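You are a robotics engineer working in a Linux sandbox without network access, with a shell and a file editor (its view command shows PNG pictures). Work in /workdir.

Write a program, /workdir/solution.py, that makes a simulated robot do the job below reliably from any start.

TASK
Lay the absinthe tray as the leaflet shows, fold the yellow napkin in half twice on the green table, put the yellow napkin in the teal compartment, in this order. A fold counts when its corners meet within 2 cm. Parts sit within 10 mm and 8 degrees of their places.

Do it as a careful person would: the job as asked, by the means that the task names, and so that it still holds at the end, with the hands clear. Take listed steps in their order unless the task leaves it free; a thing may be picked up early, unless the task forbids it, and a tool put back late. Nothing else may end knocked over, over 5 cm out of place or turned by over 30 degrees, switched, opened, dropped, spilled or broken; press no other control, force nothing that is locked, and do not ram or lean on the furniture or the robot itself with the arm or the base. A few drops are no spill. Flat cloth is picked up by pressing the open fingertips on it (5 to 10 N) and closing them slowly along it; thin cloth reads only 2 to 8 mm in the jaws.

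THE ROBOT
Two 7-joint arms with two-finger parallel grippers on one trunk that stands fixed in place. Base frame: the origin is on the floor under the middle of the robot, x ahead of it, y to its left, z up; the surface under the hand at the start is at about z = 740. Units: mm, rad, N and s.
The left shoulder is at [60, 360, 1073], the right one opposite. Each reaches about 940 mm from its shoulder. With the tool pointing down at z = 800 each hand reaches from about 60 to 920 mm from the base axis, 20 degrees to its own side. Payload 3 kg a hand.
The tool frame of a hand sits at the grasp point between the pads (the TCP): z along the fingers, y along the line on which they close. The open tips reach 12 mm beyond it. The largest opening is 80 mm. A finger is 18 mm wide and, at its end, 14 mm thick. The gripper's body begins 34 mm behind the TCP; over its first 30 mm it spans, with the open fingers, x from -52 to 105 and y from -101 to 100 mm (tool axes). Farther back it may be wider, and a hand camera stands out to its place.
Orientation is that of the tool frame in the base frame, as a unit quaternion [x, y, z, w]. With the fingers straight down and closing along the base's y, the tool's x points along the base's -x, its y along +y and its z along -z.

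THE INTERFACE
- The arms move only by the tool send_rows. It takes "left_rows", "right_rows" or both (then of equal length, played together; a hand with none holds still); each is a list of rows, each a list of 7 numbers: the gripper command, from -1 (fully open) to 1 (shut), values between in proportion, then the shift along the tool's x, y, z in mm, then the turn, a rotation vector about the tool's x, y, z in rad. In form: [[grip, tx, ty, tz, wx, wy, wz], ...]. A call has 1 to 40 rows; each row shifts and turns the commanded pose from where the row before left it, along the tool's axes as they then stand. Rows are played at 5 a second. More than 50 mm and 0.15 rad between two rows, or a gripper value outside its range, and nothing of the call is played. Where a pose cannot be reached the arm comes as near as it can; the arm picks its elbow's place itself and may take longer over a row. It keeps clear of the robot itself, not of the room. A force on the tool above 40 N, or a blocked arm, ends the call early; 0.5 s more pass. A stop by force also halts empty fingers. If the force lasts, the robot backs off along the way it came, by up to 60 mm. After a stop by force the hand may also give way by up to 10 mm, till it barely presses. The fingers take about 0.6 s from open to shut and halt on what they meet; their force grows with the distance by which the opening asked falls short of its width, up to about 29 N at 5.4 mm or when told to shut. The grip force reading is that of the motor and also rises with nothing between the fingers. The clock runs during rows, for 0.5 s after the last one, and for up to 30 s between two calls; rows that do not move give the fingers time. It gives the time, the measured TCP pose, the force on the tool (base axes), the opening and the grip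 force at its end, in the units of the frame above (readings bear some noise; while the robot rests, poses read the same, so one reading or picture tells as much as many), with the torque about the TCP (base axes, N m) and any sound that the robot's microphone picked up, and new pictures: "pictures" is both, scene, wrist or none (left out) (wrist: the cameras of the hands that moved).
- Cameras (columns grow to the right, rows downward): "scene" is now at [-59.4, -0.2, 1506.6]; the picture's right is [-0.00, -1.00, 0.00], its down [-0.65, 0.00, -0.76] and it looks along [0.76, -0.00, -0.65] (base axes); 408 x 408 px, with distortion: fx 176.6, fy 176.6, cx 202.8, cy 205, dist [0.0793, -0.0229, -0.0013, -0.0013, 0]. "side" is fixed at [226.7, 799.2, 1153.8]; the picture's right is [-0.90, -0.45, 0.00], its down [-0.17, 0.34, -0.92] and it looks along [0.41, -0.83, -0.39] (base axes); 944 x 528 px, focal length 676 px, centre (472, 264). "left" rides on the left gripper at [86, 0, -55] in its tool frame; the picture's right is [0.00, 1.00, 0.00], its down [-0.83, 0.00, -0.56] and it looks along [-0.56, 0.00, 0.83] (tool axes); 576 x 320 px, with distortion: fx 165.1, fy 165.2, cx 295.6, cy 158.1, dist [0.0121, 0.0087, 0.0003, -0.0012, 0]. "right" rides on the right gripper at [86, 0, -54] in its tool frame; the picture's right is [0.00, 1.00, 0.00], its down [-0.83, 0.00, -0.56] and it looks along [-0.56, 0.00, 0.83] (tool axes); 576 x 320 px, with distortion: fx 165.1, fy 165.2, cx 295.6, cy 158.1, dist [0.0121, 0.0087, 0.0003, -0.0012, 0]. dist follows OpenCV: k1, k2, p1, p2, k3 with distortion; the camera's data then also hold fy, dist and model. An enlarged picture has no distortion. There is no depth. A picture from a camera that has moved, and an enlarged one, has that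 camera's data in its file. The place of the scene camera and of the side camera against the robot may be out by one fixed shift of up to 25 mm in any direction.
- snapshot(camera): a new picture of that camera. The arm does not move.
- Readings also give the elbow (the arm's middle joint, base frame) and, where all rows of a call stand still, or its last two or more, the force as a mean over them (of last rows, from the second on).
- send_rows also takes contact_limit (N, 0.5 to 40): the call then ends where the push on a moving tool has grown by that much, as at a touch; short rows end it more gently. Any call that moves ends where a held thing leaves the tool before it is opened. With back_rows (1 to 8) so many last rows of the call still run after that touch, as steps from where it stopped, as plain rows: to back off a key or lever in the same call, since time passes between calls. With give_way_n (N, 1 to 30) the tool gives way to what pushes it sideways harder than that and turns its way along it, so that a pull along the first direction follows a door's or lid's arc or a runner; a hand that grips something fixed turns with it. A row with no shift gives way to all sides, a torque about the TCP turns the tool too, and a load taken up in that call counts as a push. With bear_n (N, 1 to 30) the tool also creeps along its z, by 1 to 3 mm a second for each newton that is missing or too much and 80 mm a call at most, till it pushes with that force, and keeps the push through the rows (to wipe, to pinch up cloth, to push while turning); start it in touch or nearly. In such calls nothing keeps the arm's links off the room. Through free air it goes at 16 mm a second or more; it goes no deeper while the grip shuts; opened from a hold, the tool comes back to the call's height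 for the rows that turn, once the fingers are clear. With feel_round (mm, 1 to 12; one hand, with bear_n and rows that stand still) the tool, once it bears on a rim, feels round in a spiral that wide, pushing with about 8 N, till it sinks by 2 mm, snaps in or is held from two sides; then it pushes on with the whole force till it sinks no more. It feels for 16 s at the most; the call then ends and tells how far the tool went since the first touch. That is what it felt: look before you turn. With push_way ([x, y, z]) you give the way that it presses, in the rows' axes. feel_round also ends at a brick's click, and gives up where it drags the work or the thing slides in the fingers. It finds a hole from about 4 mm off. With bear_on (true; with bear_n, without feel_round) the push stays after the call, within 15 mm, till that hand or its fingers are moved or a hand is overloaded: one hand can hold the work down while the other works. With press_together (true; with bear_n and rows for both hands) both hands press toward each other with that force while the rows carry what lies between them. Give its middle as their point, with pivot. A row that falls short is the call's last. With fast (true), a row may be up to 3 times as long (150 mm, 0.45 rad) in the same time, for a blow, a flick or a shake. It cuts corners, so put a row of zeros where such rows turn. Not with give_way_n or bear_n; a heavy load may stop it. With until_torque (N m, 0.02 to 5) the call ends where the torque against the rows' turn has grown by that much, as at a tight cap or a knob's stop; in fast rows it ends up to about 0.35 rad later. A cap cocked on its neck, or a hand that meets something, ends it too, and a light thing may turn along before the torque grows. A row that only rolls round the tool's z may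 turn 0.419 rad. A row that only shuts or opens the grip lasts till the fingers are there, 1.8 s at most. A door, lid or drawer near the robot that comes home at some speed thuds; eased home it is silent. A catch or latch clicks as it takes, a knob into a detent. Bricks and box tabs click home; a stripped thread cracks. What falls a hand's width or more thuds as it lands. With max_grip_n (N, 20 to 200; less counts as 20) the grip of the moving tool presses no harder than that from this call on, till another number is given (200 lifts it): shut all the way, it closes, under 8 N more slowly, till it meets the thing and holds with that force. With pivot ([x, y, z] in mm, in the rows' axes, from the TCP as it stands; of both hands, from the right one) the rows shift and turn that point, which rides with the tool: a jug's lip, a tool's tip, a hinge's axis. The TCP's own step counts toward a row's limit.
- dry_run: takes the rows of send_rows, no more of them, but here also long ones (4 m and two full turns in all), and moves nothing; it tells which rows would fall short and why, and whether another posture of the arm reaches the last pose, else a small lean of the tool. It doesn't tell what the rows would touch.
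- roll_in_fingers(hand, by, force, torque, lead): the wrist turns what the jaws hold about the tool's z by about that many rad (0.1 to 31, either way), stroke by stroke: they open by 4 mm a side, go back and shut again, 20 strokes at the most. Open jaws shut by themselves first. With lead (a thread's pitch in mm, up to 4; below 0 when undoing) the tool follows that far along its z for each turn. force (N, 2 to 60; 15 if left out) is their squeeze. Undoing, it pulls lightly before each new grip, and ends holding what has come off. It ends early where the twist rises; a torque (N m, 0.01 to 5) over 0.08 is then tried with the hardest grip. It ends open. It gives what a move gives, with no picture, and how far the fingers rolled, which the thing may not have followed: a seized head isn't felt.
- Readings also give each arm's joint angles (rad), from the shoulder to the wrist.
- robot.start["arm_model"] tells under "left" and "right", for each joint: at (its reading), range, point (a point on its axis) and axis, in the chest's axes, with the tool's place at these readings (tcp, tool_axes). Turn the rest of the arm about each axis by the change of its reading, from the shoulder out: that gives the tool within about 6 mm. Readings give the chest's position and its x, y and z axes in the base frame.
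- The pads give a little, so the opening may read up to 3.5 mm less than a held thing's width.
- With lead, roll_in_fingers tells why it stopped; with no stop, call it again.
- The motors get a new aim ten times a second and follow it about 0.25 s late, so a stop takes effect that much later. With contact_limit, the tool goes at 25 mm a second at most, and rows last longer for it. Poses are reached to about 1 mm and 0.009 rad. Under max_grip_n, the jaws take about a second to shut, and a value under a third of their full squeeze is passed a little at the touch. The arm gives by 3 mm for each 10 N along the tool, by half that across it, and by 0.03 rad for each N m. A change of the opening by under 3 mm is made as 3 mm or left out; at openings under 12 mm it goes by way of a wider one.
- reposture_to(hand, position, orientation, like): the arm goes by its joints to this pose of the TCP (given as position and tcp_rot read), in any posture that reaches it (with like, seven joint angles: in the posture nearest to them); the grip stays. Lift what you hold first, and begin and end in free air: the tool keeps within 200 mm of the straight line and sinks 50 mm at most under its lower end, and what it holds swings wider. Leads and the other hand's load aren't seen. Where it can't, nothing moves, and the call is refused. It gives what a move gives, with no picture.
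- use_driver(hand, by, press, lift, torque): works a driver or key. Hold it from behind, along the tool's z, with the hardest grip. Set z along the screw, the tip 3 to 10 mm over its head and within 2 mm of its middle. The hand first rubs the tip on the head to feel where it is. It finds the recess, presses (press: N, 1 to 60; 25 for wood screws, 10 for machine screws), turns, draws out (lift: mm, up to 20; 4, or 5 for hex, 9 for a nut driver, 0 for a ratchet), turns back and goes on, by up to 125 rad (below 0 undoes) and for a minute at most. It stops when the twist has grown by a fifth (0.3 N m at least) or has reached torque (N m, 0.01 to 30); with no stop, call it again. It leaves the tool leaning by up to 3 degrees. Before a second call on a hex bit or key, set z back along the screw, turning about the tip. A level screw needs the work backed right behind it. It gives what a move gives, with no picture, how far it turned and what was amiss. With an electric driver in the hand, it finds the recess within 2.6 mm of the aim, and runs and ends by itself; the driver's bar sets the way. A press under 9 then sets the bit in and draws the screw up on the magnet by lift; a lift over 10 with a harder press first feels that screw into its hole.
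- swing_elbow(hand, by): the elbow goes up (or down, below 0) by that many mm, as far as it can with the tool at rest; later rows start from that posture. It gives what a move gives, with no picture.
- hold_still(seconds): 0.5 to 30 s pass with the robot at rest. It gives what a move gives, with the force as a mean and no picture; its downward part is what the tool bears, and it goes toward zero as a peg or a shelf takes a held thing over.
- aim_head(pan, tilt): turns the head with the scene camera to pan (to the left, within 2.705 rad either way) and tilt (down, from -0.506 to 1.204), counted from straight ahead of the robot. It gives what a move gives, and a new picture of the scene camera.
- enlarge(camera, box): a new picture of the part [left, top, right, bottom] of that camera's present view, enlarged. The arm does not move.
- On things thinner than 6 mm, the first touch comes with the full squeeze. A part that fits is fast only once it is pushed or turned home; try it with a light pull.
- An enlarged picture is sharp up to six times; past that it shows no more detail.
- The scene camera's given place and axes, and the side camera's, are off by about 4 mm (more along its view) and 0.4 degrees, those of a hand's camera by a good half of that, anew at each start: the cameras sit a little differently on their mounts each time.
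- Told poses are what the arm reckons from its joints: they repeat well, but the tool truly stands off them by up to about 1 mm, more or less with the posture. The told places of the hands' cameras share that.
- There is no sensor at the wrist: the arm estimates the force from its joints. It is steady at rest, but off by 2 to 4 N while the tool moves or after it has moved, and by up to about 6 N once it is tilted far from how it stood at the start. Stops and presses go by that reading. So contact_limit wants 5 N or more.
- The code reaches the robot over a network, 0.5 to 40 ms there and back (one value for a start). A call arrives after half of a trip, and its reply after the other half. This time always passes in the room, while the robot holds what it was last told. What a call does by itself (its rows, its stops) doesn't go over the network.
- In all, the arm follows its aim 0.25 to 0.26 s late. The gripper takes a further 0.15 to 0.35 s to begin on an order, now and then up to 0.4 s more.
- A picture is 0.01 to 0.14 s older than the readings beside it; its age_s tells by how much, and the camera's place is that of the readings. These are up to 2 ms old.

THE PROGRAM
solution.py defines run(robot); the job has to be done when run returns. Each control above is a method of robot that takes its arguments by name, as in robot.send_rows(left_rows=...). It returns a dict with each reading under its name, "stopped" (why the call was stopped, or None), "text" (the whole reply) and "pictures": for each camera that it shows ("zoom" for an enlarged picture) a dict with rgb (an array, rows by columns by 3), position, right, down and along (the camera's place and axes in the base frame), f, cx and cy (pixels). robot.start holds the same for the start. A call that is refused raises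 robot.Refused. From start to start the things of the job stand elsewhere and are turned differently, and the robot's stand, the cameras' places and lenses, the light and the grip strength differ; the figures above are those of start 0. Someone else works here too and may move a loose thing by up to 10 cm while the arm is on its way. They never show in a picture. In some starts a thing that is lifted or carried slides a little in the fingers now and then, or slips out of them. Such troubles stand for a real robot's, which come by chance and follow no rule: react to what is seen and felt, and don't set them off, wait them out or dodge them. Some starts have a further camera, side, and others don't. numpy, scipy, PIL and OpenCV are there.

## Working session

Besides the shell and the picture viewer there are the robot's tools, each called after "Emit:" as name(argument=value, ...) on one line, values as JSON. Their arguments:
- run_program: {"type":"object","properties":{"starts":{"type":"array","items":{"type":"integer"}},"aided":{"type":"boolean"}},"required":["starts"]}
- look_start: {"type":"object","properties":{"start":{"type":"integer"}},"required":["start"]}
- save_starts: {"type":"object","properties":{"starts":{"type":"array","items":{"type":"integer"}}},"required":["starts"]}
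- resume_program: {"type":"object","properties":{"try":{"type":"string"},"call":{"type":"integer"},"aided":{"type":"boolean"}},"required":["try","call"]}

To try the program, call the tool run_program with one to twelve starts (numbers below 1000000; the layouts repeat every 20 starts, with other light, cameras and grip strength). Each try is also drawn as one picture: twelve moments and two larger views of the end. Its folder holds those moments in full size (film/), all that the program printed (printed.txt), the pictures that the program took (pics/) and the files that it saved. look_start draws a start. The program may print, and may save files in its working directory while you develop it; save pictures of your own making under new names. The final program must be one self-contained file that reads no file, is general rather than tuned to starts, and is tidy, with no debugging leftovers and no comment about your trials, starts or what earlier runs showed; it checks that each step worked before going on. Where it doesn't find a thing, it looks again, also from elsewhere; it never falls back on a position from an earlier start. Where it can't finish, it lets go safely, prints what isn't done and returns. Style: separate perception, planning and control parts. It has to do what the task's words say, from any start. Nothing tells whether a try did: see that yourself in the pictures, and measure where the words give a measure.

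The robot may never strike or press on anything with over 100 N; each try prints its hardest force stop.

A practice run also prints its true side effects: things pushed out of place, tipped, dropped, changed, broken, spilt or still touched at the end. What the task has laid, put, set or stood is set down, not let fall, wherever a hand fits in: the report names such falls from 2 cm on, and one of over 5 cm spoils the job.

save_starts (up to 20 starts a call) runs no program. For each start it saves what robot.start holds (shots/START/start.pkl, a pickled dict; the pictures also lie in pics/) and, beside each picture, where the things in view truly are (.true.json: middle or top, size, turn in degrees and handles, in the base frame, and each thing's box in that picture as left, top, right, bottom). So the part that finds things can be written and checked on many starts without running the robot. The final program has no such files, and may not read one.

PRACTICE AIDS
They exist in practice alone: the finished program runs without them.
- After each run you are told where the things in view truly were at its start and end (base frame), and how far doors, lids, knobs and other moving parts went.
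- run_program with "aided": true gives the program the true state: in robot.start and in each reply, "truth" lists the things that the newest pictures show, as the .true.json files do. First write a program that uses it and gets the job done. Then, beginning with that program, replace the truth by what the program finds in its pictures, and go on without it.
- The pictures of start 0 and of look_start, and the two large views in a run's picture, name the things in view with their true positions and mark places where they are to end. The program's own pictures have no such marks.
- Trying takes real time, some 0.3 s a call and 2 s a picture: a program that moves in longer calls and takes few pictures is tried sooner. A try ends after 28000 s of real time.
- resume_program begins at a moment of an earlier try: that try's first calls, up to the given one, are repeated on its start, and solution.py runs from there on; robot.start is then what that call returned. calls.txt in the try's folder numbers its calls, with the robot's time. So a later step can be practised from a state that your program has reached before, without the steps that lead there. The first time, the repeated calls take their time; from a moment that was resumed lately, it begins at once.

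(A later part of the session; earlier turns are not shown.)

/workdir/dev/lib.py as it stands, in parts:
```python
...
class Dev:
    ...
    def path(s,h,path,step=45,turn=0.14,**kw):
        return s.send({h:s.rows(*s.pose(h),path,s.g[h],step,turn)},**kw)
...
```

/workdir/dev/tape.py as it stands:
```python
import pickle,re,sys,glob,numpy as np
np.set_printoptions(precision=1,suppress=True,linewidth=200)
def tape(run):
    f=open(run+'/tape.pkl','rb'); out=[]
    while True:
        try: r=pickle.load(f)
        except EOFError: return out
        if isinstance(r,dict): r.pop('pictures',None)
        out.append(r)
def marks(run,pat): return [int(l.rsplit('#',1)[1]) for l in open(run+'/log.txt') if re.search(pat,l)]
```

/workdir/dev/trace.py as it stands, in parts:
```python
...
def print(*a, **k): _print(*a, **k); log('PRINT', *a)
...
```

```bash
cd /workdir && cat dev/trace.py | head -80; python3 - <<'E'
import sys; sys.path.insert(0,'dev')
from tape import *
t=tape('runs/088_start857')
for i in (70,71,72,136,137,138,139):
    r=t[i-1] if isinstance(t,list) else t[i]
    print(i, type(r)); 
    try:
        print({k:(np.round(v,1).tolist() if hasattr(v,'__len__') and not isinstance(v,(str,dict)) else v) for k,v in r.items() if k.startswith('left') or k=='stopped'})
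    except Exception as e: print(e, r)
E
```

```text
# ---- dev tracing
import pickle, os, time, traceback
KEYS = dict(carafe='carafe', saucer='saucer', glass='glass', spoon='slotted spoon', cube='cube', rest='rest', tray='tray', leaflet='leaflet', table='table', napkin='napkin')
def log(*a):
    open('log.txt', 'a').write(' '.join(np.array2string(x, precision=1, suppress_small=True, separator=',').replace(' ', '').replace('\n', '') if isinstance(x, np.ndarray) else '%.2f' % x if isinstance(x, float) else str(x) for x in a) + ' #%d\n' % getattr(DEV, 'calls', 0))
def true_frames(truth):
    out = {}
    for t in truth or []:
        for k, e in KEYS.items():
            if not t['name'].endswith(e): continue
            if k == 'napkin': out[k] = np.array(t['own_corners']); out['napkin_c'] = np.array(t['centre']); continue
            if k == 'table': out[k] = np.array([t['top'][0] - 350, t['top'][1], 740, 0.]); continue
            yaw = t['yaw'] * DEG + dict(spoon=math.pi, rest=math.pi / 2, leaflet=math.pi / 2).get(k, 0)
            f = np.array([*t['centre'][:2], t['foot_top_z'][0], wrap(yaw)])
            if k == 'leaflet': f = placed(f, (-96.5, 0, 0, 0))
            out[k] = f
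    return out
class DEV: truth = {}; n = 0; w = None; tag = ''; raw = []
def variant(tag):
    for i in range(999):
        try: os.mkdir('/tmp/var_%s_%d' % (tag, i)); return i
        except FileExistsError: pass
def hook(cls, name, before=None, after=None):
    f = getattr(cls, name)
    def g(self, *a, **k):
        if before: before(self, *a, **k)
        t = time.process_time(); r = f(self, *a, **k); DEV.cpu = time.process_time() - t
        if after: after(self, r, *a, **k)
        return r
    setattr(cls, name, g)
def _shoot(self, box):
    r = self.robot.enlarge(camera=self.name, box=list(map(float, box))); z = dict(r['pictures']['zoom']); DEV.raw = r.get('truth') or []; DEV.truth.update(true_frames(DEV.raw))
    os.makedirs('v', exist_ok=True); z['rgb'] = cv2.imencode('.png', z['rgb'])[1]; hand = self.name in HANDS
    pickle.dump(dict(pic=z, hand=self.name, tag=DEV.tag, truth=dict(DEV.truth), seen=list(true_frames(DEV.raw)), raw=DEV.raw, pose=self.stance()[0] if hand else None, opening=self.stance()[1] if hand else None, scene={k: v.copy() for k, v in DEV.w.scene.items()}), open('v/%03d_%s.pkl' % (DEV.n, DEV.tag), 'wb')); DEV.n += 1
    return r['pictures']['zoom']
Camera.shoot = _shoot
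def err(name, f):
    if name not in DEV.truth: return f
    d = f - DEV.truth[name]; d[3] = wrap(d[3], 2 * math.pi / SYMMETRY.get(name, 2 if name == 'rest' else 1)) / DEG * (SYMMETRY.get(name) != 24)
    return d * [1, name != 'table', 1, 1]
def nap(tag, *more):
    if 'napkin' not in DEV.truth: return log('NAP', tag, *more)
    C = DEV.truth['napkin']; L = seen_from([*C.mean(0), bearing(DEV.truth['napkin_c'] - C.mean(0)) + 45 * DEG], C)
    log('NAP', tag, 'S %.1f' % max(np.linalg.norm(a - b) for a in C for b in C), L[[0, 3, 2, 1], :2].round().astype(int), *more)
_locate = locate
def locate(name, *a):
    DEV.m = _locate(name, *a); return DEV.m
def settag(t): return lambda s, *a, **k: setattr(DEV, 'tag', t + ('_' + a[1] if t in ('find', 'hover') else ''))
for n_, t_ in dict(glance='survey', look_at='find', has_moved='hover', slide='slide', lying='lying', napkin_sides='side', corner='corner', measure_edge='edge', nearest_tip='tips', napkin_in_tray='end').items(): hook(Eyes, n_, settag(t_))
hook(Worker, '__init__', after=lambda s, r, *a: setattr(DEV, 'w', s))
hook(Eyes, 'confirm', after=lambda s, r, name, views, frame, reach, *a, **k: log('  see' if r else '  MISS', name, len(views), reach, 'fit', DEV.m.fit, 'err', err(name, DEV.m.frame), 'moved %.0f' % distance(frame, DEV.m.frame)))
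hook(Eyes, 'recognise', after=lambda s, r, name, views: log('  rec' if r else '  NOTFOUND', name, 'fit', DEV.m.fit, 'err', err(name, s.scene.get(name, DEV.m.frame)), 'cpu', DEV.cpu))
hook(Eyes, 'has_moved', after=lambda s, r, hand, name: log('  HASMOVED' if r else '  stays', name, 'best', DEV.m.fit, err(name, DEV.m.frame), 'open', DEV.w.arms.opening(hand)))
hook(Eyes, 'slide', after=lambda s, r, hand, name, f: log('  slide', r, 'true', seen_from(f, DEV.truth[name][:3]) if name in DEV.truth else ''))
hook(TrayLayer, 'pick', after=lambda s, r, m: log('  picked', m.name, s.arms.opening(m.hand), s.arms.squeeze(m.hand)))
hook(Eyes, 'napkin_sides', after=lambda s, r: log('NAP sides err', (r - DEV.truth.get('napkin', 0))[:, :2]))
def _lying(s, r, hand, folds):
    if folds == 'folded once' and 'napkin' in DEV.truth: log('NAP strip %.2f' % (area(r) / 9e4), 'y %.0f' % s.napkin[:, 1].mean(), seen_from([*s.napkin[3], 0], DEV.truth['napkin'])[[0, 3, 2, 1], :2].round().astype(int), 'hang %.0f' % (DEV.truth['table'][0] - DEV.truth['napkin'][:, 0].min()))
hook(Eyes, 'lying', after=_lying)
hook(Eyes, 'measure_edge', after=lambda s, r, *a: log('NAP edge err', err('table', s.scene['table'])[0] if 'table' in DEV.truth else ''))
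hook(Eyes, 'nearest_tip', after=lambda s, r, p: 'napkin' in DEV.truth and log('NAP push hand', DEV.w.arms.pose('left')[:2], 'true x-F %.0f' % (DEV.truth['napkin'][:, 0].min() - s.scene['table'][0]), 'heading %.0f' % (bearing(DEV.truth['napkin_c'] - DEV.truth['napkin'].mean(0)) / DEG), 'seen', r[:2], 'expected', p[:2]))
hook(Eyes, 'folded_napkin', after=lambda s, r, *a: nap('folded', 'way %.0f' % (bearing(r[1] - r[0]) / DEG), 'B', seen_from(DEV.B, DEV.truth['napkin'])[[0, 3, 2, 1], :2].round().astype(int) if 'napkin' in DEV.truth and abs(bearing(r[1] - r[0])) > 1 else ''))
hook(Eyes, 'corner', after=lambda s, r, h, p, way: way == math.pi and nap('over', 'hang %.0f' % (s.scene['table'][0] - r[0]), 'y %.0f' % r[1]))
hook(Eyes, 'napkin_in_tray', after=lambda s, r, *a: nap('end', 'z', DEV.truth.get('napkin', np.zeros((4, 3)))[:, 2] - 746, 'centre', (seen_from(DEV.truth['tray'], DEV.truth['napkin_c']) - COMPARTMENT) if 'napkin' in DEV.truth else '', 't', DEV.w.arms.reading['time_s']))
hook(NapkinFolder, 'check_pinches', before=lambda s, *a: log('NAP pinch', s.arms.opening('left'), s.arms.opening('right')))
hook(NapkinFolder, 'clamp', after=lambda s, r, *a: log('NAP clamp', r, *[s.arms.opening(h) for h in a[0]], 'lean %.0f' % (s.arms.pose('right')[5] / DEG), 'F', np.array(s.arms.reading['right_contact_force'])))
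hook(Planner, 'next_transfer', after=lambda s, m, name, n: log('PLAN', name, m.hand, 'cost %.1f' % m.cost, 'spot', m.spot, 'yaw %.0f pitch %.0f rel roll %.0f spin %.0f' % (wrap(m.grasp[3] + s.scene[name][3]) / DEG, m.grasp[4] / DEG, m.release[5] / DEG, m.spin / DEG), 'cpu %.1f' % DEV.cpu))
def _played(self, r, paths, **kw):
    for h, p in paths.items():
        e = self.pose(h)[:3] - p[-1][:3]
        if (r or np.linalg.norm(e) > 4) and 'bear_n' not in kw: log('  STOP', h, str(r)[:70], e, self.pose(h), self.angles(h), [t[:150] for t in self.reading['text'].split('\n') if 'short' in t])
hook(Arms, 'play', after=_played)
hook(Arms, 'reposture', after=lambda s, r, hand, pose, like: r or log('  REFUSED reposture', hand, pose))
def _inspected(s, r, n, hand):
    T = DEV.truth
    e = seen_from(T['tray'], T[n]) - [*PLACES[n], 0] if n in T else np.zeros(4); e[3] = wrap(e[3], 2 * math.pi / SYMMETRY[n]) / DEG * (SYMMETRY[n] < 24)
    log('LAID' if r else 'OFF', n, 'misfit', float(s.planner.misfit(n)), 'true', e, 't', s.arms.reading['time_s'])
hook(TrayLayer, 'inspect', after=_inspected)
hook(ClothPlanner, 'first_laying', after=lambda s, r, *a: log('LANE F', s.scene['table'][0], r[-1][:2], 'later %.1f' % s.later_cost(r[-1][1] + 57), 'cpu %.1f' % DEV.cpu))
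70 <class 'dict'>
{'stopped': None, 'left_position': [705.6, 350.8, 858.3], 'left_tcp_rot': [0.4, 0.9, 0.0, 0.0], 'left_contact_force': [0.9, -1.4, 1.3], 'left_mean force': [0.8, -1.4, 1.4], 'left_ft_torque': [0.1, 0.1, 0.2], 'left_opening': 70.7, 'left_finger_force': 28.8, 'left_joint angles': [-0.2, 0.6, 0.2, 1.8, -0.2, 0.7, -0.6], 'left_elbow': [299.0, 390.1, 1293.2], "left joints allow a turn about the tool's z of": [3.3, -3.3]}
71 <class 'dict'>
{'stopped': None, 'left_position': [706.3, 350.7, 880.1], 'left_tcp_rot': [0.4, 0.9, 0.0, 0.0], 'left_contact_force': [0.1, -0.4, -2.9], 'left_ft_torque': [-0.0, -0.1, -0.2], 'left_opening': 70.7, 'left_finger_force': 29.3, 'left_joint angles': [-0.2, 0.5, 0.2, 1.8, -0.2, 0.8, -0.7], 'left_elbow': [291.0, 389.1, 1302.1], "left joints allow a turn about the tool's z of": [3.3, -3.3]}
72 <class 'dict'>
{'stopped': 'stopped in row 8 (left hand): the held thing left the tool; the commanded pose is now the measured one', 'left_position': [679.6, 253.1, 884.0], 'left_tcp_rot': [0.4, 0.9, 0.0, -0.0], 'left_contact_force': [0.2, 0.9, 0.6], 'left_ft_torque': [0.0, -0.0, -0.0], 'left_opening': 18.0, 'left_finger_force': 0.1, 'left_joint angles': [-0.1, 0.5, 0.3, 1.9, -0.2, 0.8, -0.6], 'left_elbow': [281.9, 360.1, 1312.9], "left joints allow a turn about the tool's z of": [3.5, -3.3]}
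136 <class 'dict'>
{'stopped': None, 'left_position': [561.6, 88.6, 755.0], 'left_tcp_rot': [1.0, -0.0, -0.1, 0.0], 'left_contact_force': [0.9, 0.3, 2.9], 'left_ft_torque': [0.1, 0.0, 0.1], 'left_opening': 30.3, 'left_finger_force': 0.1, 'left_joint angles': [0.2, 0.7, 0.3, 2.0, -0.2, 0.7, -2.6], 'left_elbow': [313.8, 289.9, 1266.0], "left joints allow a turn about the tool's z of": [1.6, -5.4]}
137 <class 'dict'>
{'stopped': None, 'left_position': [561.6, 88.7, 755.0], 'left_tcp_rot': [1.0, -0.0, -0.1, 0.0], 'left_contact_force': [1.1, 0.2, 2.9], 'left_mean force': [1.0, 0.2, 2.8], 'left_ft_torque': [0.1, 0.0, 0.1], 'left_opening': 8.8, 'left_finger_force': 28.6, 'left_joint angles': [0.2, 0.7, 0.3, 2.0, -0.2, 0.7, -2.6], 'left_elbow': [313.8, 289.9, 1266.0], "left joints allow a turn about the tool's z of": [1.6, -5.4]}
138 <class 'dict'>
{'stopped': None, 'left_position': [561.9, 88.8, 787.1], 'left_tcp_rot': [1.0, -0.0, -0.1, 0.0], 'left_contact_force': [0.7, -0.1, -0.2], 'left_ft_torque': [0.1, -0.0, -0.1], 'left_opening': 8.8, 'left_finger_force': 29.3, 'left_joint angles': [0.2, 0.6, 0.3, 2.0, -0.2, 0.7, -2.6], 'left_elbow': [299.9, 296.0, 1284.9], "left joints allow a turn about the tool's z of": [1.6, -5.4]}
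139 <class 'dict'>
{'stopped': 'stopped in row 22 (left hand): the held thing left the tool; the commanded pose is now the measured one', 'left_position': [533.7, -282.8, 925.9], 'left_tcp_rot': [0.8, 0.6, -0.1, 0.0], 'left_contact_force': [-1.4, 1.2, -0.5], 'left_ft_torque': [-0.2, -0.0, -0.1], 'left_opening': 0.0, 'left_finger_force': 0.0, 'left_joint angles': [0.8, 0.9, 0.2, 1.0, 0.0, 1.1, -0.9], 'left_elbow': [257.9, 129.1, 1191.0], "left joints allow a turn about the tool's z of": [3.0, -3.1]}
```

View /workdir/runs/088_start857/film.png

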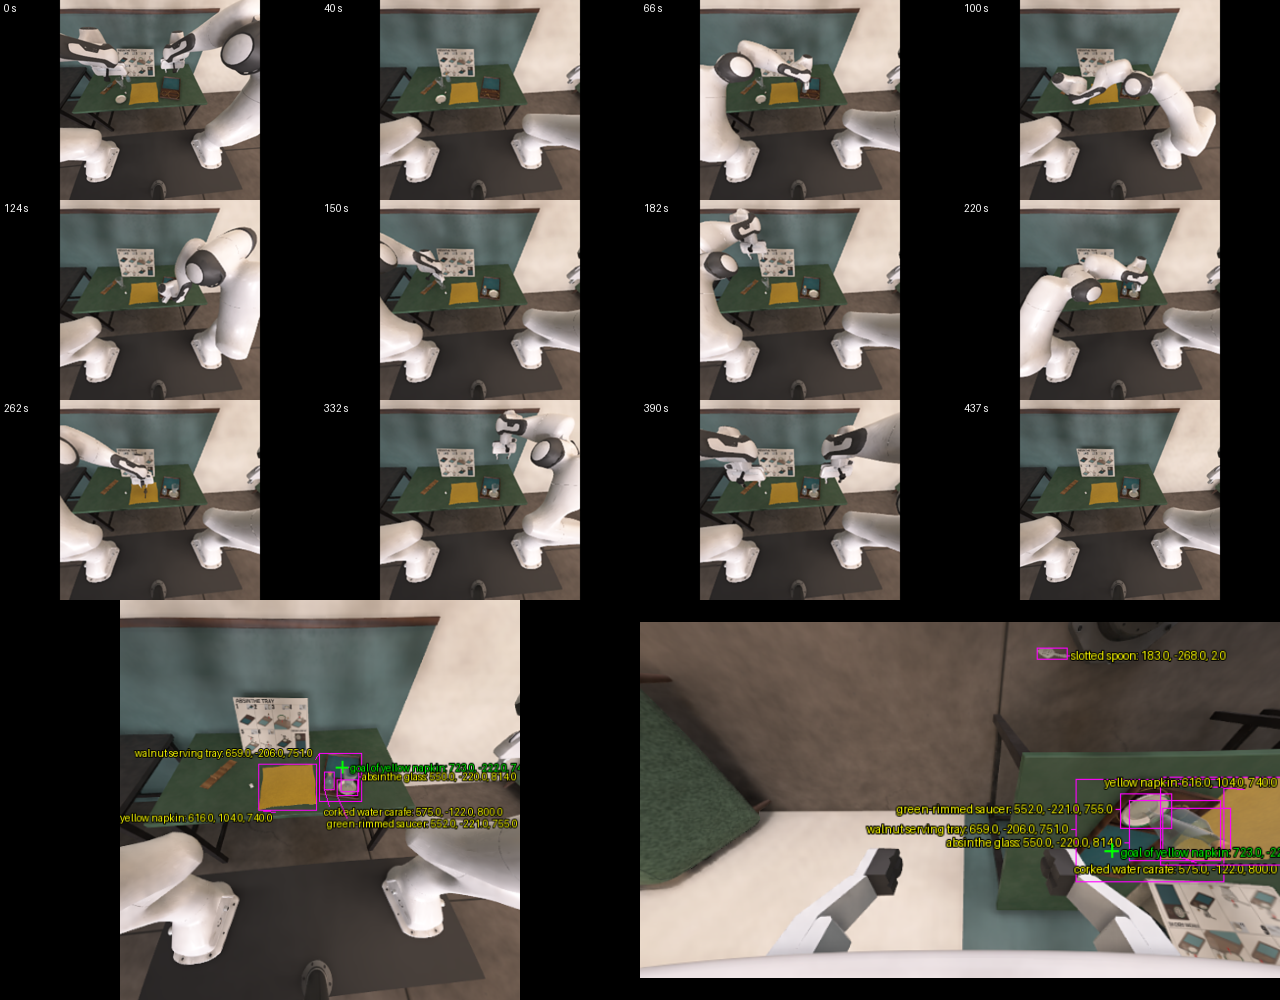

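```bash
cd /workdir && for d in runs/08[5-8]_*; do [ -f $d/log.txt ] || continue; s=$(grep -m1 "NAP strip" $d/log.txt | sed 's/NAP strip//; s/#.*//'); b=$(grep -m1 "NAP B" $d/log.txt| sed 's/NAP B//; s/#.*//'); f=$(grep -m1 "NAP folded" $d/log.txt | sed 's/NAP folded//; s/\[\[.*way/way/; s/#.*//'); e=$(grep "NAP end" $d/log.txt | tail -1 | cut -d' ' -f4); echo "${d#runs/} |$s|$b|$f| end $e"; done
```

```text
085_start794 |||| end 
085_start798 |||| end 
086_start802 | 0.50 y 36 [[1,0],[-5,-8],[-305,-11],[-302,-8]] hang 28 | [-13.,1.3] -2.2 [[1,0],[-2,-11]] | S 10.8 way -136 B [[10,-3],[6,-13],[7,-6],[11,-4]] | end 16.8
086_start803 | 0.49 y -4 [[2,0],[-6,-9],[-305,-14],[-301,-12]] hang 31 | [-3.2,6.7] -1.7 [[2,0],[-3,-11]] | S 12.2 way -136 B [[13,-3],[6,-13],[7,-7],[11,-8]] | end 24.0
086_start804 | 0.49 y -26 [[0,2],[-8,-7],[-305,-9],[-303,-6]] hang 26 | [-6.7,11.7] 0.8 [[1,1],[-1,-10]] | S 11.7 way -134 B [[13,-3],[9,-13],[9,-5],[13,-5]] | end 11.4
086_start805 | 0.49 y -25 [[0,1],[-9,-7],[-306,-8],[-303,-5]] hang 27 | [-1.4,4.1] -0.5 [[2,0],[-3,-10]] | S 13.5 way -137 B [[9,-2],[4,-12],[8,-3],[14,-3]] | end 11.2
086_start808 | 0.49 y 16 [[1,0],[-10,-6],[-308,-17],[-301,-7]] hang 33 | [-5.6,9.4] 2.7 [[1,0],[-5,-10]] | S 14.5 way -133 B [[3,1],[-3,-9],[7,-8],[10,-2]] | end 10.0
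086_start810 | 0.49 y -4 [[1,1],[-8,-5],[-306,-11],[-302,-7]] hang 29 | [-8.2,12.2] 1.4 [[1,1],[-1,-13]] | S 16.8 way -135 B [[6,1],[3,-13],[4,-7],[16,-4]] | end 16.9
086_start812 | 0.49 y -5 [[1,1],[-8,-7],[-305,-12],[-302,-8]] hang 29 | [-7.7,9.3] 0.5 [[1,0],[0,-14]] | S 21.8 way -137 B [[8,0],[5,-15],[3,-14],[16,-7]] | end 12.4
086_start813 | 0.50 y -4 [[-1,0],[-9,-7],[-308,-6],[-304,-3]] hang 26 | [-15.6,-2.3] -3.2 [[0,1],[-4,-8]] | S 11.0 way -139 B [[13,-2],[8,-11],[9,-2],[13,-2]] | end 9.8
086_start814 | 0.50 y -4 [[1,1],[-7,-7],[-304,-5],[-302,-2]] hang 27 | [-2.3,1.9] -0.7 [[1,0],[-3,-10]] | S 11.2 way -135 B [[7,-1],[2,-11],[9,-9],[12,-7]] | end 9.5
086_start816 | 0.49 y -4 [[0,2],[-8,-7],[-306,-9],[-303,-4]] hang 28 | [-16.,0.3] -2.0 [[1,1],[-1,-12]] | S 13.6 way -135 B [[5,2],[1,-11],[6,-6],[13,-7]] | end 14.1
086_start817 | 0.49 y 77 [[1,1],[-6,-6],[-304,-10],[-302,-7]] hang 28 | [-13.1,-4.2] -4.0 [[1,0],[-3,-9]] | S 10.3 way -139 B [[10,-1],[5,-10],[8,-6],[13,-8]] | end 10.0
086_start818 |||| end 
087_start820 | 0.49 y -26 [[2,2],[-8,-5],[-305,-8],[-301,-5]] hang 28 | [-17.,2.9] -1.7 [[2,0],[-3,-10]] | S 10.9 way -136 B [[11,-2],[5,-11],[9,-5],[13,-5]] | end 14.1
087_start821 | 0.49 y -5 [[2,2],[-5,-6],[-305,-7],[-301,-6]] hang 28 | [-6.8,10.2] 1.0 [[2,1],[-2,-9]] | S 11.2 way -134 B [[10,-1],[5,-10],[6,-5],[10,-7]] | end 12.2
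087_start822 | 0.50 y 36 [[1,0],[-9,-7],[-306,-10],[-302,-6]] hang 28 | [-14.7,-3.] -4.5 [[1,0],[-3,-9]] | S 10.0 way -139 B [[12,-3],[7,-11],[8,-5],[12,-7]] | end 12.1
087_start826 | 0.49 y 55 [[0,2],[-9,-5],[-306,-9],[-303,-5]] hang 29 | [-5.9,4.1] -1.1 [[1,1],[-4,-9]] | S 10.3 way -135 B [[7,-1],[2,-10],[6,-7],[9,-4]] | end 10.7
087_start827 | 0.50 y 116 [[1,0],[-7,-7],[-306,-9],[-302,-6]] hang 27 | [-14.,-0.7] -3.0 [[1,1],[-2,-10]] | S 11.7 way -138 B [[13,-1],[9,-12],[8,-3],[13,-3]] | end 
087_start828 | 0.49 y 16 [[1,1],[-8,-7],[-306,-13],[-302,-6]] hang 31 | [-7.8,9.7] 0.9 [[2,0],[-3,-11]] | S 12.1 way -134 B [[8,-2],[2,-12],[9,-8],[12,-5]] | end 10.8
087_start829 | 0.49 y -5 [[2,1],[-8,-7],[-305,-7],[-301,-3]] hang 26 | [-14.,1.7] -2.2 [[2,0],[-3,-12]] | S 12.6 way -136 B [[13,-4],[7,-15],[9,-5],[13,-4]] | end 8.2
087_start831 | 0.49 y 35 [[0,3],[-7,-5],[-307,-9],[-302,-6]] hang 29 | [-7.4,9.3] 0.3 [[1,0],[-2,-9]] | S 10.3 way -134 B [[10,-1],[5,-10],[9,-5],[12,-5]] | end 
087_start832 | 0.50 y -4 [[1,-1],[-6,-10],[-305,-8],[-302,-5]] hang 28 ||| end 
087_start835 | 0.49 y 16 [[3,1],[-6,-7],[-304,-10],[-300,-7]] hang 28 | [1.,0.] -2.1 [[2,0],[-3,-9]] | S 11.2 way -135 B [[8,0],[3,-10],[7,-8],[12,-8]] | end 11.4
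087_start838 | 0.49 y -5 [[1,1],[-9,-6],[-308,-6],[-302,-3]] hang 28 | [-14.6,-0.2] -3.3 [[2,1],[-4,-8]] | S 10.9 way -139 B [[12,-1],[6,-11],[8,-2],[11,-3]] | end 10.2
087_start839 | 0.50 y -5 [[1,1],[-6,-7],[-305,-5],[-302,-2]] hang 26 | [-0.3,2.8] -1.6 [[1,-1],[-3,-11]] | S 10.8 way -136 B [[10,-4],[6,-14],[7,-7],[12,-7]] | end 10.8
088_start847 | 0.49 y 95 [[1,1],[-6,-6],[-305,-10],[-301,-8]] hang 28 | [-14.4,2.5] -2.1 [[1,-1],[-2,-11]] | S 11.2 way -137 B [[12,-4],[7,-14],[7,-5],[11,-5]] | end 12.1
088_start850 | 0.49 y -5 [[2,1],[-10,-7],[-306,-12],[-302,-6]] hang 28 | [-8.1,9.] 1.8 [[2,-1],[-1,-12]] | S 12.4 way -132 B [[6,-1],[3,-13],[8,-10],[13,-6]] | end 10.0
088_start851 | 0.49 y 14 [[1,3],[-7,-5],[-305,-7],[-302,-3]] hang 29 | [-3.4,5.1] -0.1 [[0,2],[-3,-9]] | S 12.0 way -133 B [[3,2],[0,-9],[6,-8],[11,-8]] | end 10.4
088_start852 | 0.49 y -3 [[1,1],[-9,-6],[-306,-9],[-302,-4]] hang 28 | [-7.6,10.2] 2.1 [[0,1],[-2,-13]] | S 20.3 way -138 B [[3,1],[0,-12],[11,-12],[20,-10]] | end 21.3
088_start855 | 0.49 y 15 [[3,1],[-5,-7],[-303,-11],[-300,-6]] hang 30 | [-8.4,9.9] 0.9 [[1,-1],[-3,-9]] | S 13.4 way -134 B [[6,-1],[0,-11],[9,-8],[12,-5]] | end 12.8
088_start856 | 0.49 y -4 [[0,1],[-8,-7],[-306,-7],[-303,-3]] hang 28 | [-19.7,13.5] 1.0 [[0,0],[-1,-14]] | S 20.7 way -136 B [[7,-1],[4,-16],[4,-15],[16,-7]] | end 13.6
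088_start857 |||| end 
088_start858 | 0.50 y -5 [[0,1],[-10,-7],[-306,-9],[-303,-4]] hang 28 | [-15.8,-0.] -2.3 [[1,0],[-5,-10]] | S 12.2 way -137 B [[10,-2],[3,-12],[8,-7],[12,-6]] | end 10.8
```

```bash
cd /workdir && cat src/3b_cloth_planning.py; grep -n "def strip_end" -A32 src/2_perception.py; grep -n "def corner" -A30 src/2_perception.py; sed -n 80,200p dev/trace.py | cut -c1-260
```

```text
def pair_paths(frames, holds):
    """Both hands ride as one body: the paths of poses in its frame along a list of frames."""
    paths = {}
    for hand, hold in holds.items():
        path = np.array([placed(frame, hold) for frame in frames])
        path[:, 3] += wound(hand, path[0])[3] - path[0, 3]
        paths[hand] = list(path)
    return paths


class ClothPlanner:
    """Where the hands go for each fold, and for taking the folded napkin to the tray.

    For the first fold the crease is pinched at both ends and lifted till both halves hang. They
    are laid down so that one end of the strip overhangs the table's front edge. There both
    layers can be taken by their faces and folded over. The napkin is then turned and pushed
    till its four corners overhang, and is carried by them, so that they cannot part.
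    """

    FIRST_WAY = -90 * DEG
    STRIP_OVERHANG, CORNER_OVERHANG = 25, 35
    CLAMP_LEANS = np.array([27, 22, 19, 16]) * DEG
    CLAMP_POSTURE = np.array([0.55, 0.6, 0.42, 2.3, -1.6, 0.5, 0.8])  # with the elbow well out
    CLAMP_Y = 130  # where the right hand takes the corners with most ease
    FIRST_LAYING = [(-180, 0, 172, 0), (-180, 0, 150, 0), (-120, 0, 97, 0), (0, 0, 6, 0)]
    RAISING = [(-240, 75, 0), (-160, 92, 0), (-90, 75, -6)]  # fingertips' x, z and lean
    LOWERING = [(-20, 40, -10), (0, 9.5, -10)]
    PIVOT = (-156, 42)  # about which it turns, in the frame of its closed corner
    PEELING = [(3, 0, 30, 1), (40, 0, 110, 0.55), (110, -10, 200, 0.15), (150, -30, 250, 0)]
    TRAY_LAYING = [(-185, 230, 0), (-185, 190, 0), (-140, 150, 0.3), (-50, 65, 0.7), (0, 24, 1),
                   (5, 84, 1)]  # x, z and share of the lean; the last one leaves the napkin
    HANGING = np.array([(x * width, y, z) for x in (-1, 0, 1) for y in (-20, 20)
                        for z, width in ((60, 70), (100, 108), (150, 60), (205, 0))], float)

    def __init__(self, planner):
        self.planner, self.scene = planner, planner.scene

    def hand_cost(self, paths, opening):
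        cost = 0
        for hand, path in paths.items():
            path = np.array([path[0], *path])
            path = divided(path, step_counts(path, 30, 1))
            crowding = self.planner.crowding(hand, path, opening, ('table',))
            cost += (strain(hand, path) + crowding).max()
        return cost

    def cloth_cost(self, points, skip=('table',)):
        return sum(8 * max(0, 1 - gap.min() / 35) ** 2 for gap in self.planner.gaps(points, skip))

    @staticmethod
    def side_pinches(corners):
        """The frame of the first crease, and the hands on its ends."""
        near_left, near_right, far_right, far_left = corners
        frame = np.array([*corners.mean(axis=0)[:2], TABLE + 13, lengthwise(corners)])
        holds = {}
        for hand, middle in zip(HANDS, ((near_left + far_left) / 2, (near_right + far_right) / 2)):
            x, y, _ = seen_from(frame, middle)
            holds[hand] = pose_at((x, y - 20 * SIDE[hand], 0), -SIDE[hand] * math.pi / 2)
        return frame, holds

    def room_making(self, corners):
        """How far to the left the flat napkin must slide for both hands to fit over its sides."""
        frame, holds = self.side_pinches(corners)
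        slides = np.arange(-150, 151, 30)
        costs = [self.hand_cost(pair_paths([placed(frame, (0, slide, 0, 0))], holds), 60)
                 + self.cloth_cost(corners + [0, slide, 2]) * (slide != 0)
                 + 2 * (slide != 0) + abs(slide) / 100 for slide in slides]
        if min(costs) >= IMPOSSIBLE:
            raise Unfinished('there is no room to take the napkin')
        return slides[np.argmin(costs)]

    def first_laying(self, holds, postures):
        """The frames along which the first fold is laid, where all that follows has most room."""
        x, options = self.scene['table'][0] + NAPKIN_SIDE / 2 + 1 - self.STRIP_OVERHANG, []
        for y in range(-200, 141, 20):
            end = np.array([x, y, TABLE + 13, self.FIRST_WAY])
            cloth = placed(end, lattice(range(-200, 26, 25), range(-155, 156, 31), (-8,)))
            cost = self.cloth_cost(cloth) + self.later_cost(y + 57) + abs(y + 70) / 100
            options.append((cost, end))
        bound, best = IMPOSSIBLE, None
        for cost, end in sorted(options, key=lambda option: option[0]):
            if cost < bound:
                frames = placed(end, self.FIRST_LAYING)
                paths = pair_paths(frames, holds)
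                cost += self.hand_cost(paths, 30) + sum(
                    self.planner.linkages[hand].rehearsal(angles, [pose, *paths[hand]])
                    for hand, (pose, angles) in postures.items())
                if cost < bound:
                    bound, best = cost, frames
        if best is None:
            raise Unfinished('there is no room to fold the napkin')
        return best

    def later_cost(self, y):
        """The cost of folding a strip that lies at this y once more, and of turning it."""
        end = np.array([self.scene['table'][0] + 278, y + 72, TABLE, 0])
        return (self.hand_cost(self.folding(end, 6, 128, [(-300, 60, 5)]), 80)
                + self.drawing(end)[0])

    def drawing(self, end):
        """The cost, and the frame to which the strip's far end is best drawn before the fold."""
        options = []
        for pull in range(0, 121, 30):
            drawn = placed(end, (-pull, 0, 0, 0))
            folding = self.folding(drawn, 6, 128, self.RAISING + self.LOWERING)
            turning = self.turning(drawn[:3], placed(drawn, (-150, -150, 0)))
            napkin = turning[-1][:3] + ring(106, -8, 12) - (91, 0, 0)
            cost = self.hand_cost(folding, 70) + self.hand_cost({'left': turning[::3]}, 44)
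            options.append((cost + self.cloth_cost(napkin) + pull / 40, drawn))
        return min(options, key=lambda option: option[0])

    @staticmethod
    def folding(end, inset, spacing, waypoints):
        """Both hands' paths with the near end of the strip, given in the frame of its far end."""
        return {hand: list(wound(hand, placed(end, [
            pinch_pose((x, -inset - spacing * (hand == 'right'), z), 12,
                       -side * math.pi / 2, 0, -side * lean * DEG) for x, z, lean in waypoints])))
                for hand, side in SIDE.items()}

    def patting(self, hand, loose, way):
        """The pose with the shut fingertips just over the loose corners, or None without room."""
        local = pose_at(UP * 20)
        for inset in (20, 30):
            frame = placed(np.append(loose, way), (-inset, 0, 0, 0))
            for _, spin in self.planner.best_spins(hand, frame, local, spins(12), 4, ()):
                return wound(hand, placed(spun(frame, spin), local))
        return None

    @staticmethod
    def astride(loose, closed, depth):
        """The pose in which the fingers stand on either side of the closed corner."""
        back = unit(closed - loose)
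        return wound('left', pose_at((*(closed - depth * back)[:2], TABLE + 14.7), bearing(back)))

    def turning(self, loose, closed):
        """The arc on which they push it round till the loose corners point to the robot."""
        angle, (x, y) = bearing(closed - loose), self.PIVOT
        pivot = np.append(placed((*closed, angle), (x, y * np.sign(angle), 0)), 0)
        hold = seen_from(pivot, self.astride(loose, closed, 15))
        return [placed(spun(pivot, turn), hold) for turn in np.linspace(0, -angle, 31)]

    def pushing(self, pose, loose, aim):
        """The next stride toward the edge: like a barrow, the napkin is steered from behind."""
        angle = bearing(pose[:3] - loose)
        veer = np.clip((self.CLAMP_Y - loose[1]) / 700, -0.04, 0.1)
        stride = -min(40, loose[0] - aim) * heading(np.clip(2.5 * angle + veer, -0.5, 0.5))
        return wound('left', pose_at(pose[:3] + stride, angle)), loose + stride

    def edge_clamp(self, hand, tip, lean):
        """Paths that bring a finger under the corners that overhang the table, and shut on them."""
        front, side, wide = self.scene['table'][0], SIDE[hand], 80
        overhang, deep = front - tip[0], min(28, wide * math.sin(lean) - 9)
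        out = max(8, overhang + 2 - deep * math.tan(lean))

        def lower_tip(before, z, opening):
            pose = pinch_pose((front - before, tip[1], TABLE + z), 12,
                              -side * math.pi / 2, 0, -side * lean)
            across = side * tool_axes(pose)[:, 1]
            return np.append(shifted(pose, across * max(opening, 4) / 2), opening)

        under = lower_tip(max(out, overhang + 10), -deep, wide)
        above = shifted(under, (30, 0, 160))
        above[5] /= 2
        closing = [lower_tip(out, -deep, wide), lower_tip(max(6, out - 8), -0.35 * deep, wide),
                   lower_tip(8, 1, wide - 10), lower_tip(6, 6, 16), lower_tip(6, 6, 0)]
        return [above, shifted(under, UP * 50), under], closing

    def peeling(self, clamp):
        """From the clamp up and over the table, till the napkin hangs."""
        return [within_reach('right', shifted([*clamp[:5], clamp[5] * share], shift))
                for *shift, share in self.PEELING]

    def tray_laying(self, skew):
        """The right hand's path along the best diagonal of the compartment.

        The layers lie smoothest if they leave the fingers bent as they came into them: with the
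        same face up, and with the hand leaning as it did at the table's edge.
        """
        tray, linkage = self.scene['tray'], self.planner.linkages['right']
        bound, best = IMPOSSIBLE, None
        for face, lean, turn, diagonal in itertools.product(
                (1, -1), (16, 9, 0), (0, 9, -9), (45, 135, 225, 315)):
            cost = (16 - lean) / 8 + abs(turn) + 90 * (face < 0)
            if cost >= bound:
                continue
            way = tray[3] + (diagonal + turn) * DEG
            end = np.array([*placed(tray, COMPARTMENT) + 52 * heading(way) + UP * 14, way])
            yaw, roll = -face * (math.pi / 2 + skew), face * lean * DEG
            aside = 32 * skew * face  # taken askew, the napkin hangs to one side
            wanted = placed(end, [(x, aside, z, yaw, 0, share * roll)
                                  for x, z, share in self.TRAY_LAYING])
            path = np.array([within_reach('right', pose) for pose in wanted])
            path[:, 3] = np.unwrap(path[:, 3])
            cloth = self.planner.hand_points('right', path[:2] * [1, 1, 1, 1, 0, 0], self.HANGING)
            lying = placed(end, lattice((-52,), (-106, 106), (20, 60)))
            cost += (self.hand_cost({'right': path}, 60) + 5 * np.abs(path - wanted)[:, 4:].max()
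                     + 3 * self.cloth_cost(np.vstack([*cloth[:, 1:], lying]), ('table', 'tray')))
            if cost < bound:
                cost += linkage.rehearsal(linkage.natural(path[0]), path)
                if cost < bound:
                    bound, best = cost, list(path)
        if best is None:
            raise Trouble('no way to lay the napkin in the compartment')
        return best
449:    def strip_end(self, expected):
450-        """The frame at the far left corner of the once folded napkin, x along that."""
451-        left, right = (self.corner(hand, placed(expected, (0, y, 2)), expected[3] + turn * DEG)
452-                       for hand, y, turn in zip(HANDS, (0, -NAPKIN_SIDE / 2), (45, -45)))
453-        return np.array([*left[:2], TABLE, bearing(left - right) - math.pi / 2])
454-
455-    def nearest_tip(self, point):
456-        """The napkin's corner that is nearest to the robot, as the head sees it."""
457-        view = self.head.look(point, 150)
458-        if not self.head.tint.any():
459-            self.head.balance([view])
460-            view.tints -= self.head.tint
461-        outline = napkin_outline([view], point, 110)
462-        return point if outline is None else farthest(outline, math.pi)
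463-
464-    def folded_napkin(self, hand, way):
465-        """The loose corners, which point about that way, and the closed one, from its sides."""
466-        outline = self.lying(hand, 'folded twice')
467-        loose = farthest(outline, way)
468-        frame = np.append(loose, bearing(outline.mean(axis=0) - loose))
469-        local = seen_from(frame, outline)
470-        cuts = [local[np.abs(local[:, 0] - x) < 3, 1] for x in (130, 145, 160)]
471-        if not all(map(len, cuts)):
472-            raise Trouble('the folded napkin is not seen square')
473-        left, right = np.mean([(cut.max(), cut.min()) for cut in cuts], axis=0)
474-        self.napkin = corners_of(outline, way + 45 * DEG)
475-        return loose, placed(frame, (145 + (left - right) / 2, (left + right) / 2, 0))
476-
477-    def napkin_in_tray(self, hand):
478-        """The outline of the napkin, if it lies folded within the compartment."""
479-        frame = placed(self.scene['tray'], (*COMPARTMENT, 0))
480-        outline = self.outline(hand, frame[:3] + UP * 4, 330)
481-        within = np.abs(seen_from(frame, outline)[:, :2]).max(axis=1) < 104
242:def corners_of(outline, way=0.0):
243-    """Near left, near right, far right and far left, looking along a way."""
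244-    return np.array([farthest(outline, way + turn * DEG) for turn in (135, -135, -45, 45)])
245-
246-
247-def lengthwise(corners):
248-    """The way from the near corners to the far ones."""
249-    return bearing(corners[2:].sum(axis=0) - corners[:2].sum(axis=0))
250-
251-
252-class Camera:
253-    """The head's camera."""
254-
255-    def __init__(self, robot, name):
256-        self.robot, self.name = robot, name
257-        self.whole, self.tint = robot.start['pictures'][name], np.zeros(3, 'f4')
258-
259-    def shoot(self, box):
260-        return self.robot.enlarge(camera=self.name, box=list(map(float, box)))['pictures']['zoom']
261-
262-    def view(self, picture):
263-        view = View(picture, picture['position'],
264-                    np.array([picture['right'], picture['down'], picture['along']]))
265-        view.tints -= self.tint
266-        return view
267-
268-    def look(self, point, span):
269-        return self.view(self.shoot(self.view(self.whole).box(point, span)))
270-
271-    def balance(self, views):
272-        """Counts all tints from that of the table in these views."""
--
419:    def corner(self, hand, point, way):
420-        """The napkin's corner that points a given way, from near by."""
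421-        return farthest(self.outline(hand, point, 160), way)
422-
423-    def measure_edge(self, hand, point):
424-        """Notes exactly where the table's front edge is, which passes near the point."""
425-        match = search(EDGE, [self.look(hand, point, 200)], np.append(point, 0), (25, 0), [0], 1)
426-        if match.fit < 0.5:
427-            raise Trouble('the edge of the table is not in sight')
428-        self.scene['table'] = match.frame
429-
430-    def lying(self, hand, state):
431-        """The outline of the napkin, if it is the rectangle that it should be in that state."""
432-        size = np.array(NAPKIN_SIZES[state])
433-        outline = self.outline(hand, self.napkin.mean(axis=0), 235 + size.sum() / 3)
434-        sides = np.sort(cv2.minAreaRect(outline[:, :2].astype('f4'))[1])
435-        if np.abs(sides / size - 1).max() > 0.1 or area(outline) < 0.8 * sides.prod():
436-            raise Trouble(f'the napkin is not seen lying {state}')
437-        self.napkin = corners_of(outline)
438-        return outline
439-
440-    def napkin_sides(self):
441-        """The corners of the open napkin, each seen by the hand that stands over its side."""
442-        corners = self.napkin.copy()
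443-        for hand, side in zip(HANDS, ([0, 3], [1, 2])):
444-            corners[side] = corners_of(self.outline(hand, corners[side].mean(axis=0), 280))[side]
445-        if np.abs(corners - self.napkin).max() > 12:
446-            raise Trouble('the napkin has moved')
447-        return corners
448-
449-    def strip_end(self, expected):
hook(ClothPlanner, 'first_laying', after=lambda s, r, *a: log('LANE F', s.scene['table'][0], r[-1][:2], 'later %.1f' % s.later_cost(r[-1][1] + 57), 'cpu %.1f' % DEV.cpu))
_print = print
def print(*a, **k): _print(*a, **k); log('PRINT', *a)
hook(Arms, 'press', before=lambda s, hand, force, touch: log('NAP press', hand, force))
hook(Eyes, 'strip_end', before=settag('B'), after=lambda s, r, e: log('NAP B', seen_from(e, r)[:2], '%.1f' % ((r[3] - e[3]) / DEG), seen_from(r, DEV.truth['napkin'])[[0, 3], :2].round().astype(int) if 'napkin' in DEV.truth else '') or setattr(DEV, 'B', r))
hook(TrayLayer, 'measure_tray', before=lambda s: setattr(DEV, 'tag', 'rings'))
def hang(tag, s):
    DEV.tag = 'hang'; s.eyes.head.look(s.arms.pose('right')[:3] - UP * 80, 300); p = s.arms.pose('right')
    if 'napkin_c' in DEV.truth: log('NAP', tag, 'centre in hand', seen_from(p[:4], DEV.truth['napkin_c']), 'corners', seen_from(p[:4], DEV.truth['napkin'].mean(0)), 'lean', p[4:] / DEG)
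def _wait(s, r, hands, rows, **k):
    if DEV.calls and list(hands) == ['right'] and s.opening('right') < 12 and 'cube' in DEV.w.laid + DEV.skip: hang('hanging', DEV.w); hang('hanging', DEV.w)
DEV.skip = []
hook(Arms, 'wait', after=_wait)
def _clamped(s, r, *a):
    if r and 'napkin' in DEV.truth: log('NAP diagonal %.1f' % (bearing(DEV.truth['napkin_c'] - DEV.truth['napkin'].mean(0)) / DEG), 'off %.1f' % (DEV.truth['napkin'].mean(0)[1] - s.arms.pose('right')[1]))
hook(NapkinFolder, 'take_corners', after=_clamped)
def _laid(s, r, *a):
    if 'napkin' not in DEV.truth: return
    f = placed(DEV.truth['tray'], (*COMPARTMENT, 0)); c = seen_from(f, DEV.truth['napkin'].mean(0)); f[3] += round((bearing(c) - 45 * DEG) / (90 * DEG)) * 90 * DEG + 45 * DEG
    log('NAP lies centre', seen_from(f, DEV.truth['napkin_c']), 'corners', seen_from(f, DEV.truth['napkin'].mean(0)), 'way %.0f' % (wrap(f[3]) / DEG))
hook(Eyes, 'napkin_in_tray', after=_laid)
hook(ClothPlanner, 'patting', after=lambda s, r, h, l, w: log('NAP pat', h, r, 'tip err', (l - DEV.truth['napkin'].mean(0))[:2] if 'napkin' in DEV.truth else ''))
REPLAY = None
class Tape:
    """Records replies; with REPLAY = (folder, n) the first n calls are answered from that folder's tape."""
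    def __init__(s, robot):
        s.robot, s.Refused, s.out, s.n = robot, robot.Refused, open('tape.pkl', 'wb'), 0
        s.src = REPLAY and open(REPLAY[0] + '/tape.pkl', 'rb'); s.start = s.keep(s.read() if REPLAY else robot.start)
    def read(s):
        r = pickle.load(s.src)
        if isinstance(r, dict):
            for p in r.get('pictures', {}).values(): p['rgb'] = cv2.imdecode(p['rgb'], 1)
        return r
    def keep(s, r):
        c = r if isinstance(r, str) else {**r, 'pictures': {k: {**p, 'rgb': cv2.imencode('.png', p['rgb'])[1]} for k, p in (r.get('pictures') or {}).items()}}
        pickle.dump(c, s.out); s.out.flush(); return r
    def __getattr__(s, name):
        def call(**kw):
            s.n += 1; DEV.calls = s.n
            if REPLAY and s.n <= REPLAY[1]: r = s.read()
            else:
                try: r = getattr(s.robot, name)(**kw)
                except s.Refused as e: r = str(e)
            if isinstance(s.keep(r), str): raise s.Refused(r)
            return r
        return call
DEV.calls = 0
_run = run
def run(robot):
    try:
        if 'setup' in globals(): setup()
        _run(robot if os.path.isdir('/tmp/fake') and os.getcwd().startswith('/tmp/fake') else Tape(robot))
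    except Exception: log(traceback.format_exc()); print('EXC')
```

```bash
cd /workdir && ls runs/088_start852/v | sed -n 28,60p | tr '\n' ' '; cat dev/pk.py; grep -n "" runs/088_start852/calls.txt | sed -n 160,186p
```

```text
027_find_cube.pkl 028_hover_spoon.pkl 029_find_cube.pkl 030_edge.pkl 031_lying.pkl 032_side.pkl 033_side.pkl 034_lying.pkl 035_corner.pkl 036_corner.pkl 037_corner.pkl 038_corner.pkl 039_lying.pkl 040_lying.pkl 041_lying.pkl 042_tips.pkl 043_tips.pkl 044_tips.pkl 045_tips.pkl 046_tips.pkl 047_lying.pkl 048_corner.pkl 049_hang.pkl 050_hang.pkl 051_end.pkl 052_hang.pkl 053_hang.pkl 054_end.pkl 055_find_cube.pkl 056_find_cube.pkl 057_find_cube.pkl import pickle,glob,cv2,numpy as np
def load(f):
    d=pickle.load(open(f,'rb')); d['pic']['rgb']=cv2.imdecode(d['pic']['rgb'],1); d['file']=f; return d
def sheet(ims,cols=3,w=None,out='/tmp/m.png',labels=None):
    ims=[np.ascontiguousarray(i if i.ndim==3 else np.dstack([i]*3)).astype('u1') for i in ims]
    if w: ims=[cv2.resize(i,(w,int(i.shape[0]*w/i.shape[1])),interpolation=cv2.INTER_AREA if w<i.shape[1] else cv2.INTER_CUBIC) for i in ims]
    H=max(i.shape[0] for i in ims); W=max(i.shape[1] for i in ims); rows=-(-len(ims)//cols); S=np.zeros((H*rows,W*cols,3),'u1')
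    for k,i in enumerate(ims):
        if labels: i=i.copy(); cv2.putText(i,str(labels[k]),(3,13),0,.42,(255,0,255),1)
        S[k//cols*H:k//cols*H+i.shape[0],k%cols*W:k%cols*W+i.shape[1]]=i
    cv2.imwrite(out,S[...,::-1])
if __name__=='__main__':
    import sys
    fs=[f for p in sys.argv[3:] for f in sorted(glob.glob(p))]
    sheet([load(f)['pic']['rgb'] for f in fs],int(sys.argv[1]),int(sys.argv[2]),labels=[f.split('start')[-1].replace('/v/',' ')[:-4] for f in fs])
160:160 336.8 s reposture_to
161:161 337.9 s reposture_to
162:162 339.1 s reposture_to
163:163 340.4 s reposture_to
164:164 341.6 s reposture_to
165:165 342.9 s send_rows
166:166 348.2 s send_rows
167:167 349.7 s send_rows
168:168 350.4 s send_rows
169:169 352.1 s send_rows
170:170 356.3 s send_rows
171:171 356.3 s enlarge
172:172 356.4 s enlarge
173:173 359.4 s send_rows
174:174 361.5 s send_rows
175:175 362.6 s send_rows
176:176 364.5 s send_rows
177:177 370.1 s send_rows
178:178 371.4 s reposture_to
179:179 372.6 s reposture_to
180:180 373.8 s reposture_to
181:181 378.8 s send_rows
182:182 378.8 s enlarge
183:183 383.8 s send_rows
184:184 385.1 s send_rows
185:185 387.0 s send_rows
186:186 388.5 s send_rows
```

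```bash
cd /workdir && python3 dev/pk.py 3 560 'runs/088_start852/v/03[5-9]_*' 'runs/088_start852/v/048_*' 'runs/088_start852/v/054_*' 'runs/088_start850/v/*_lying.pkl'
```

```text
(no output)
```

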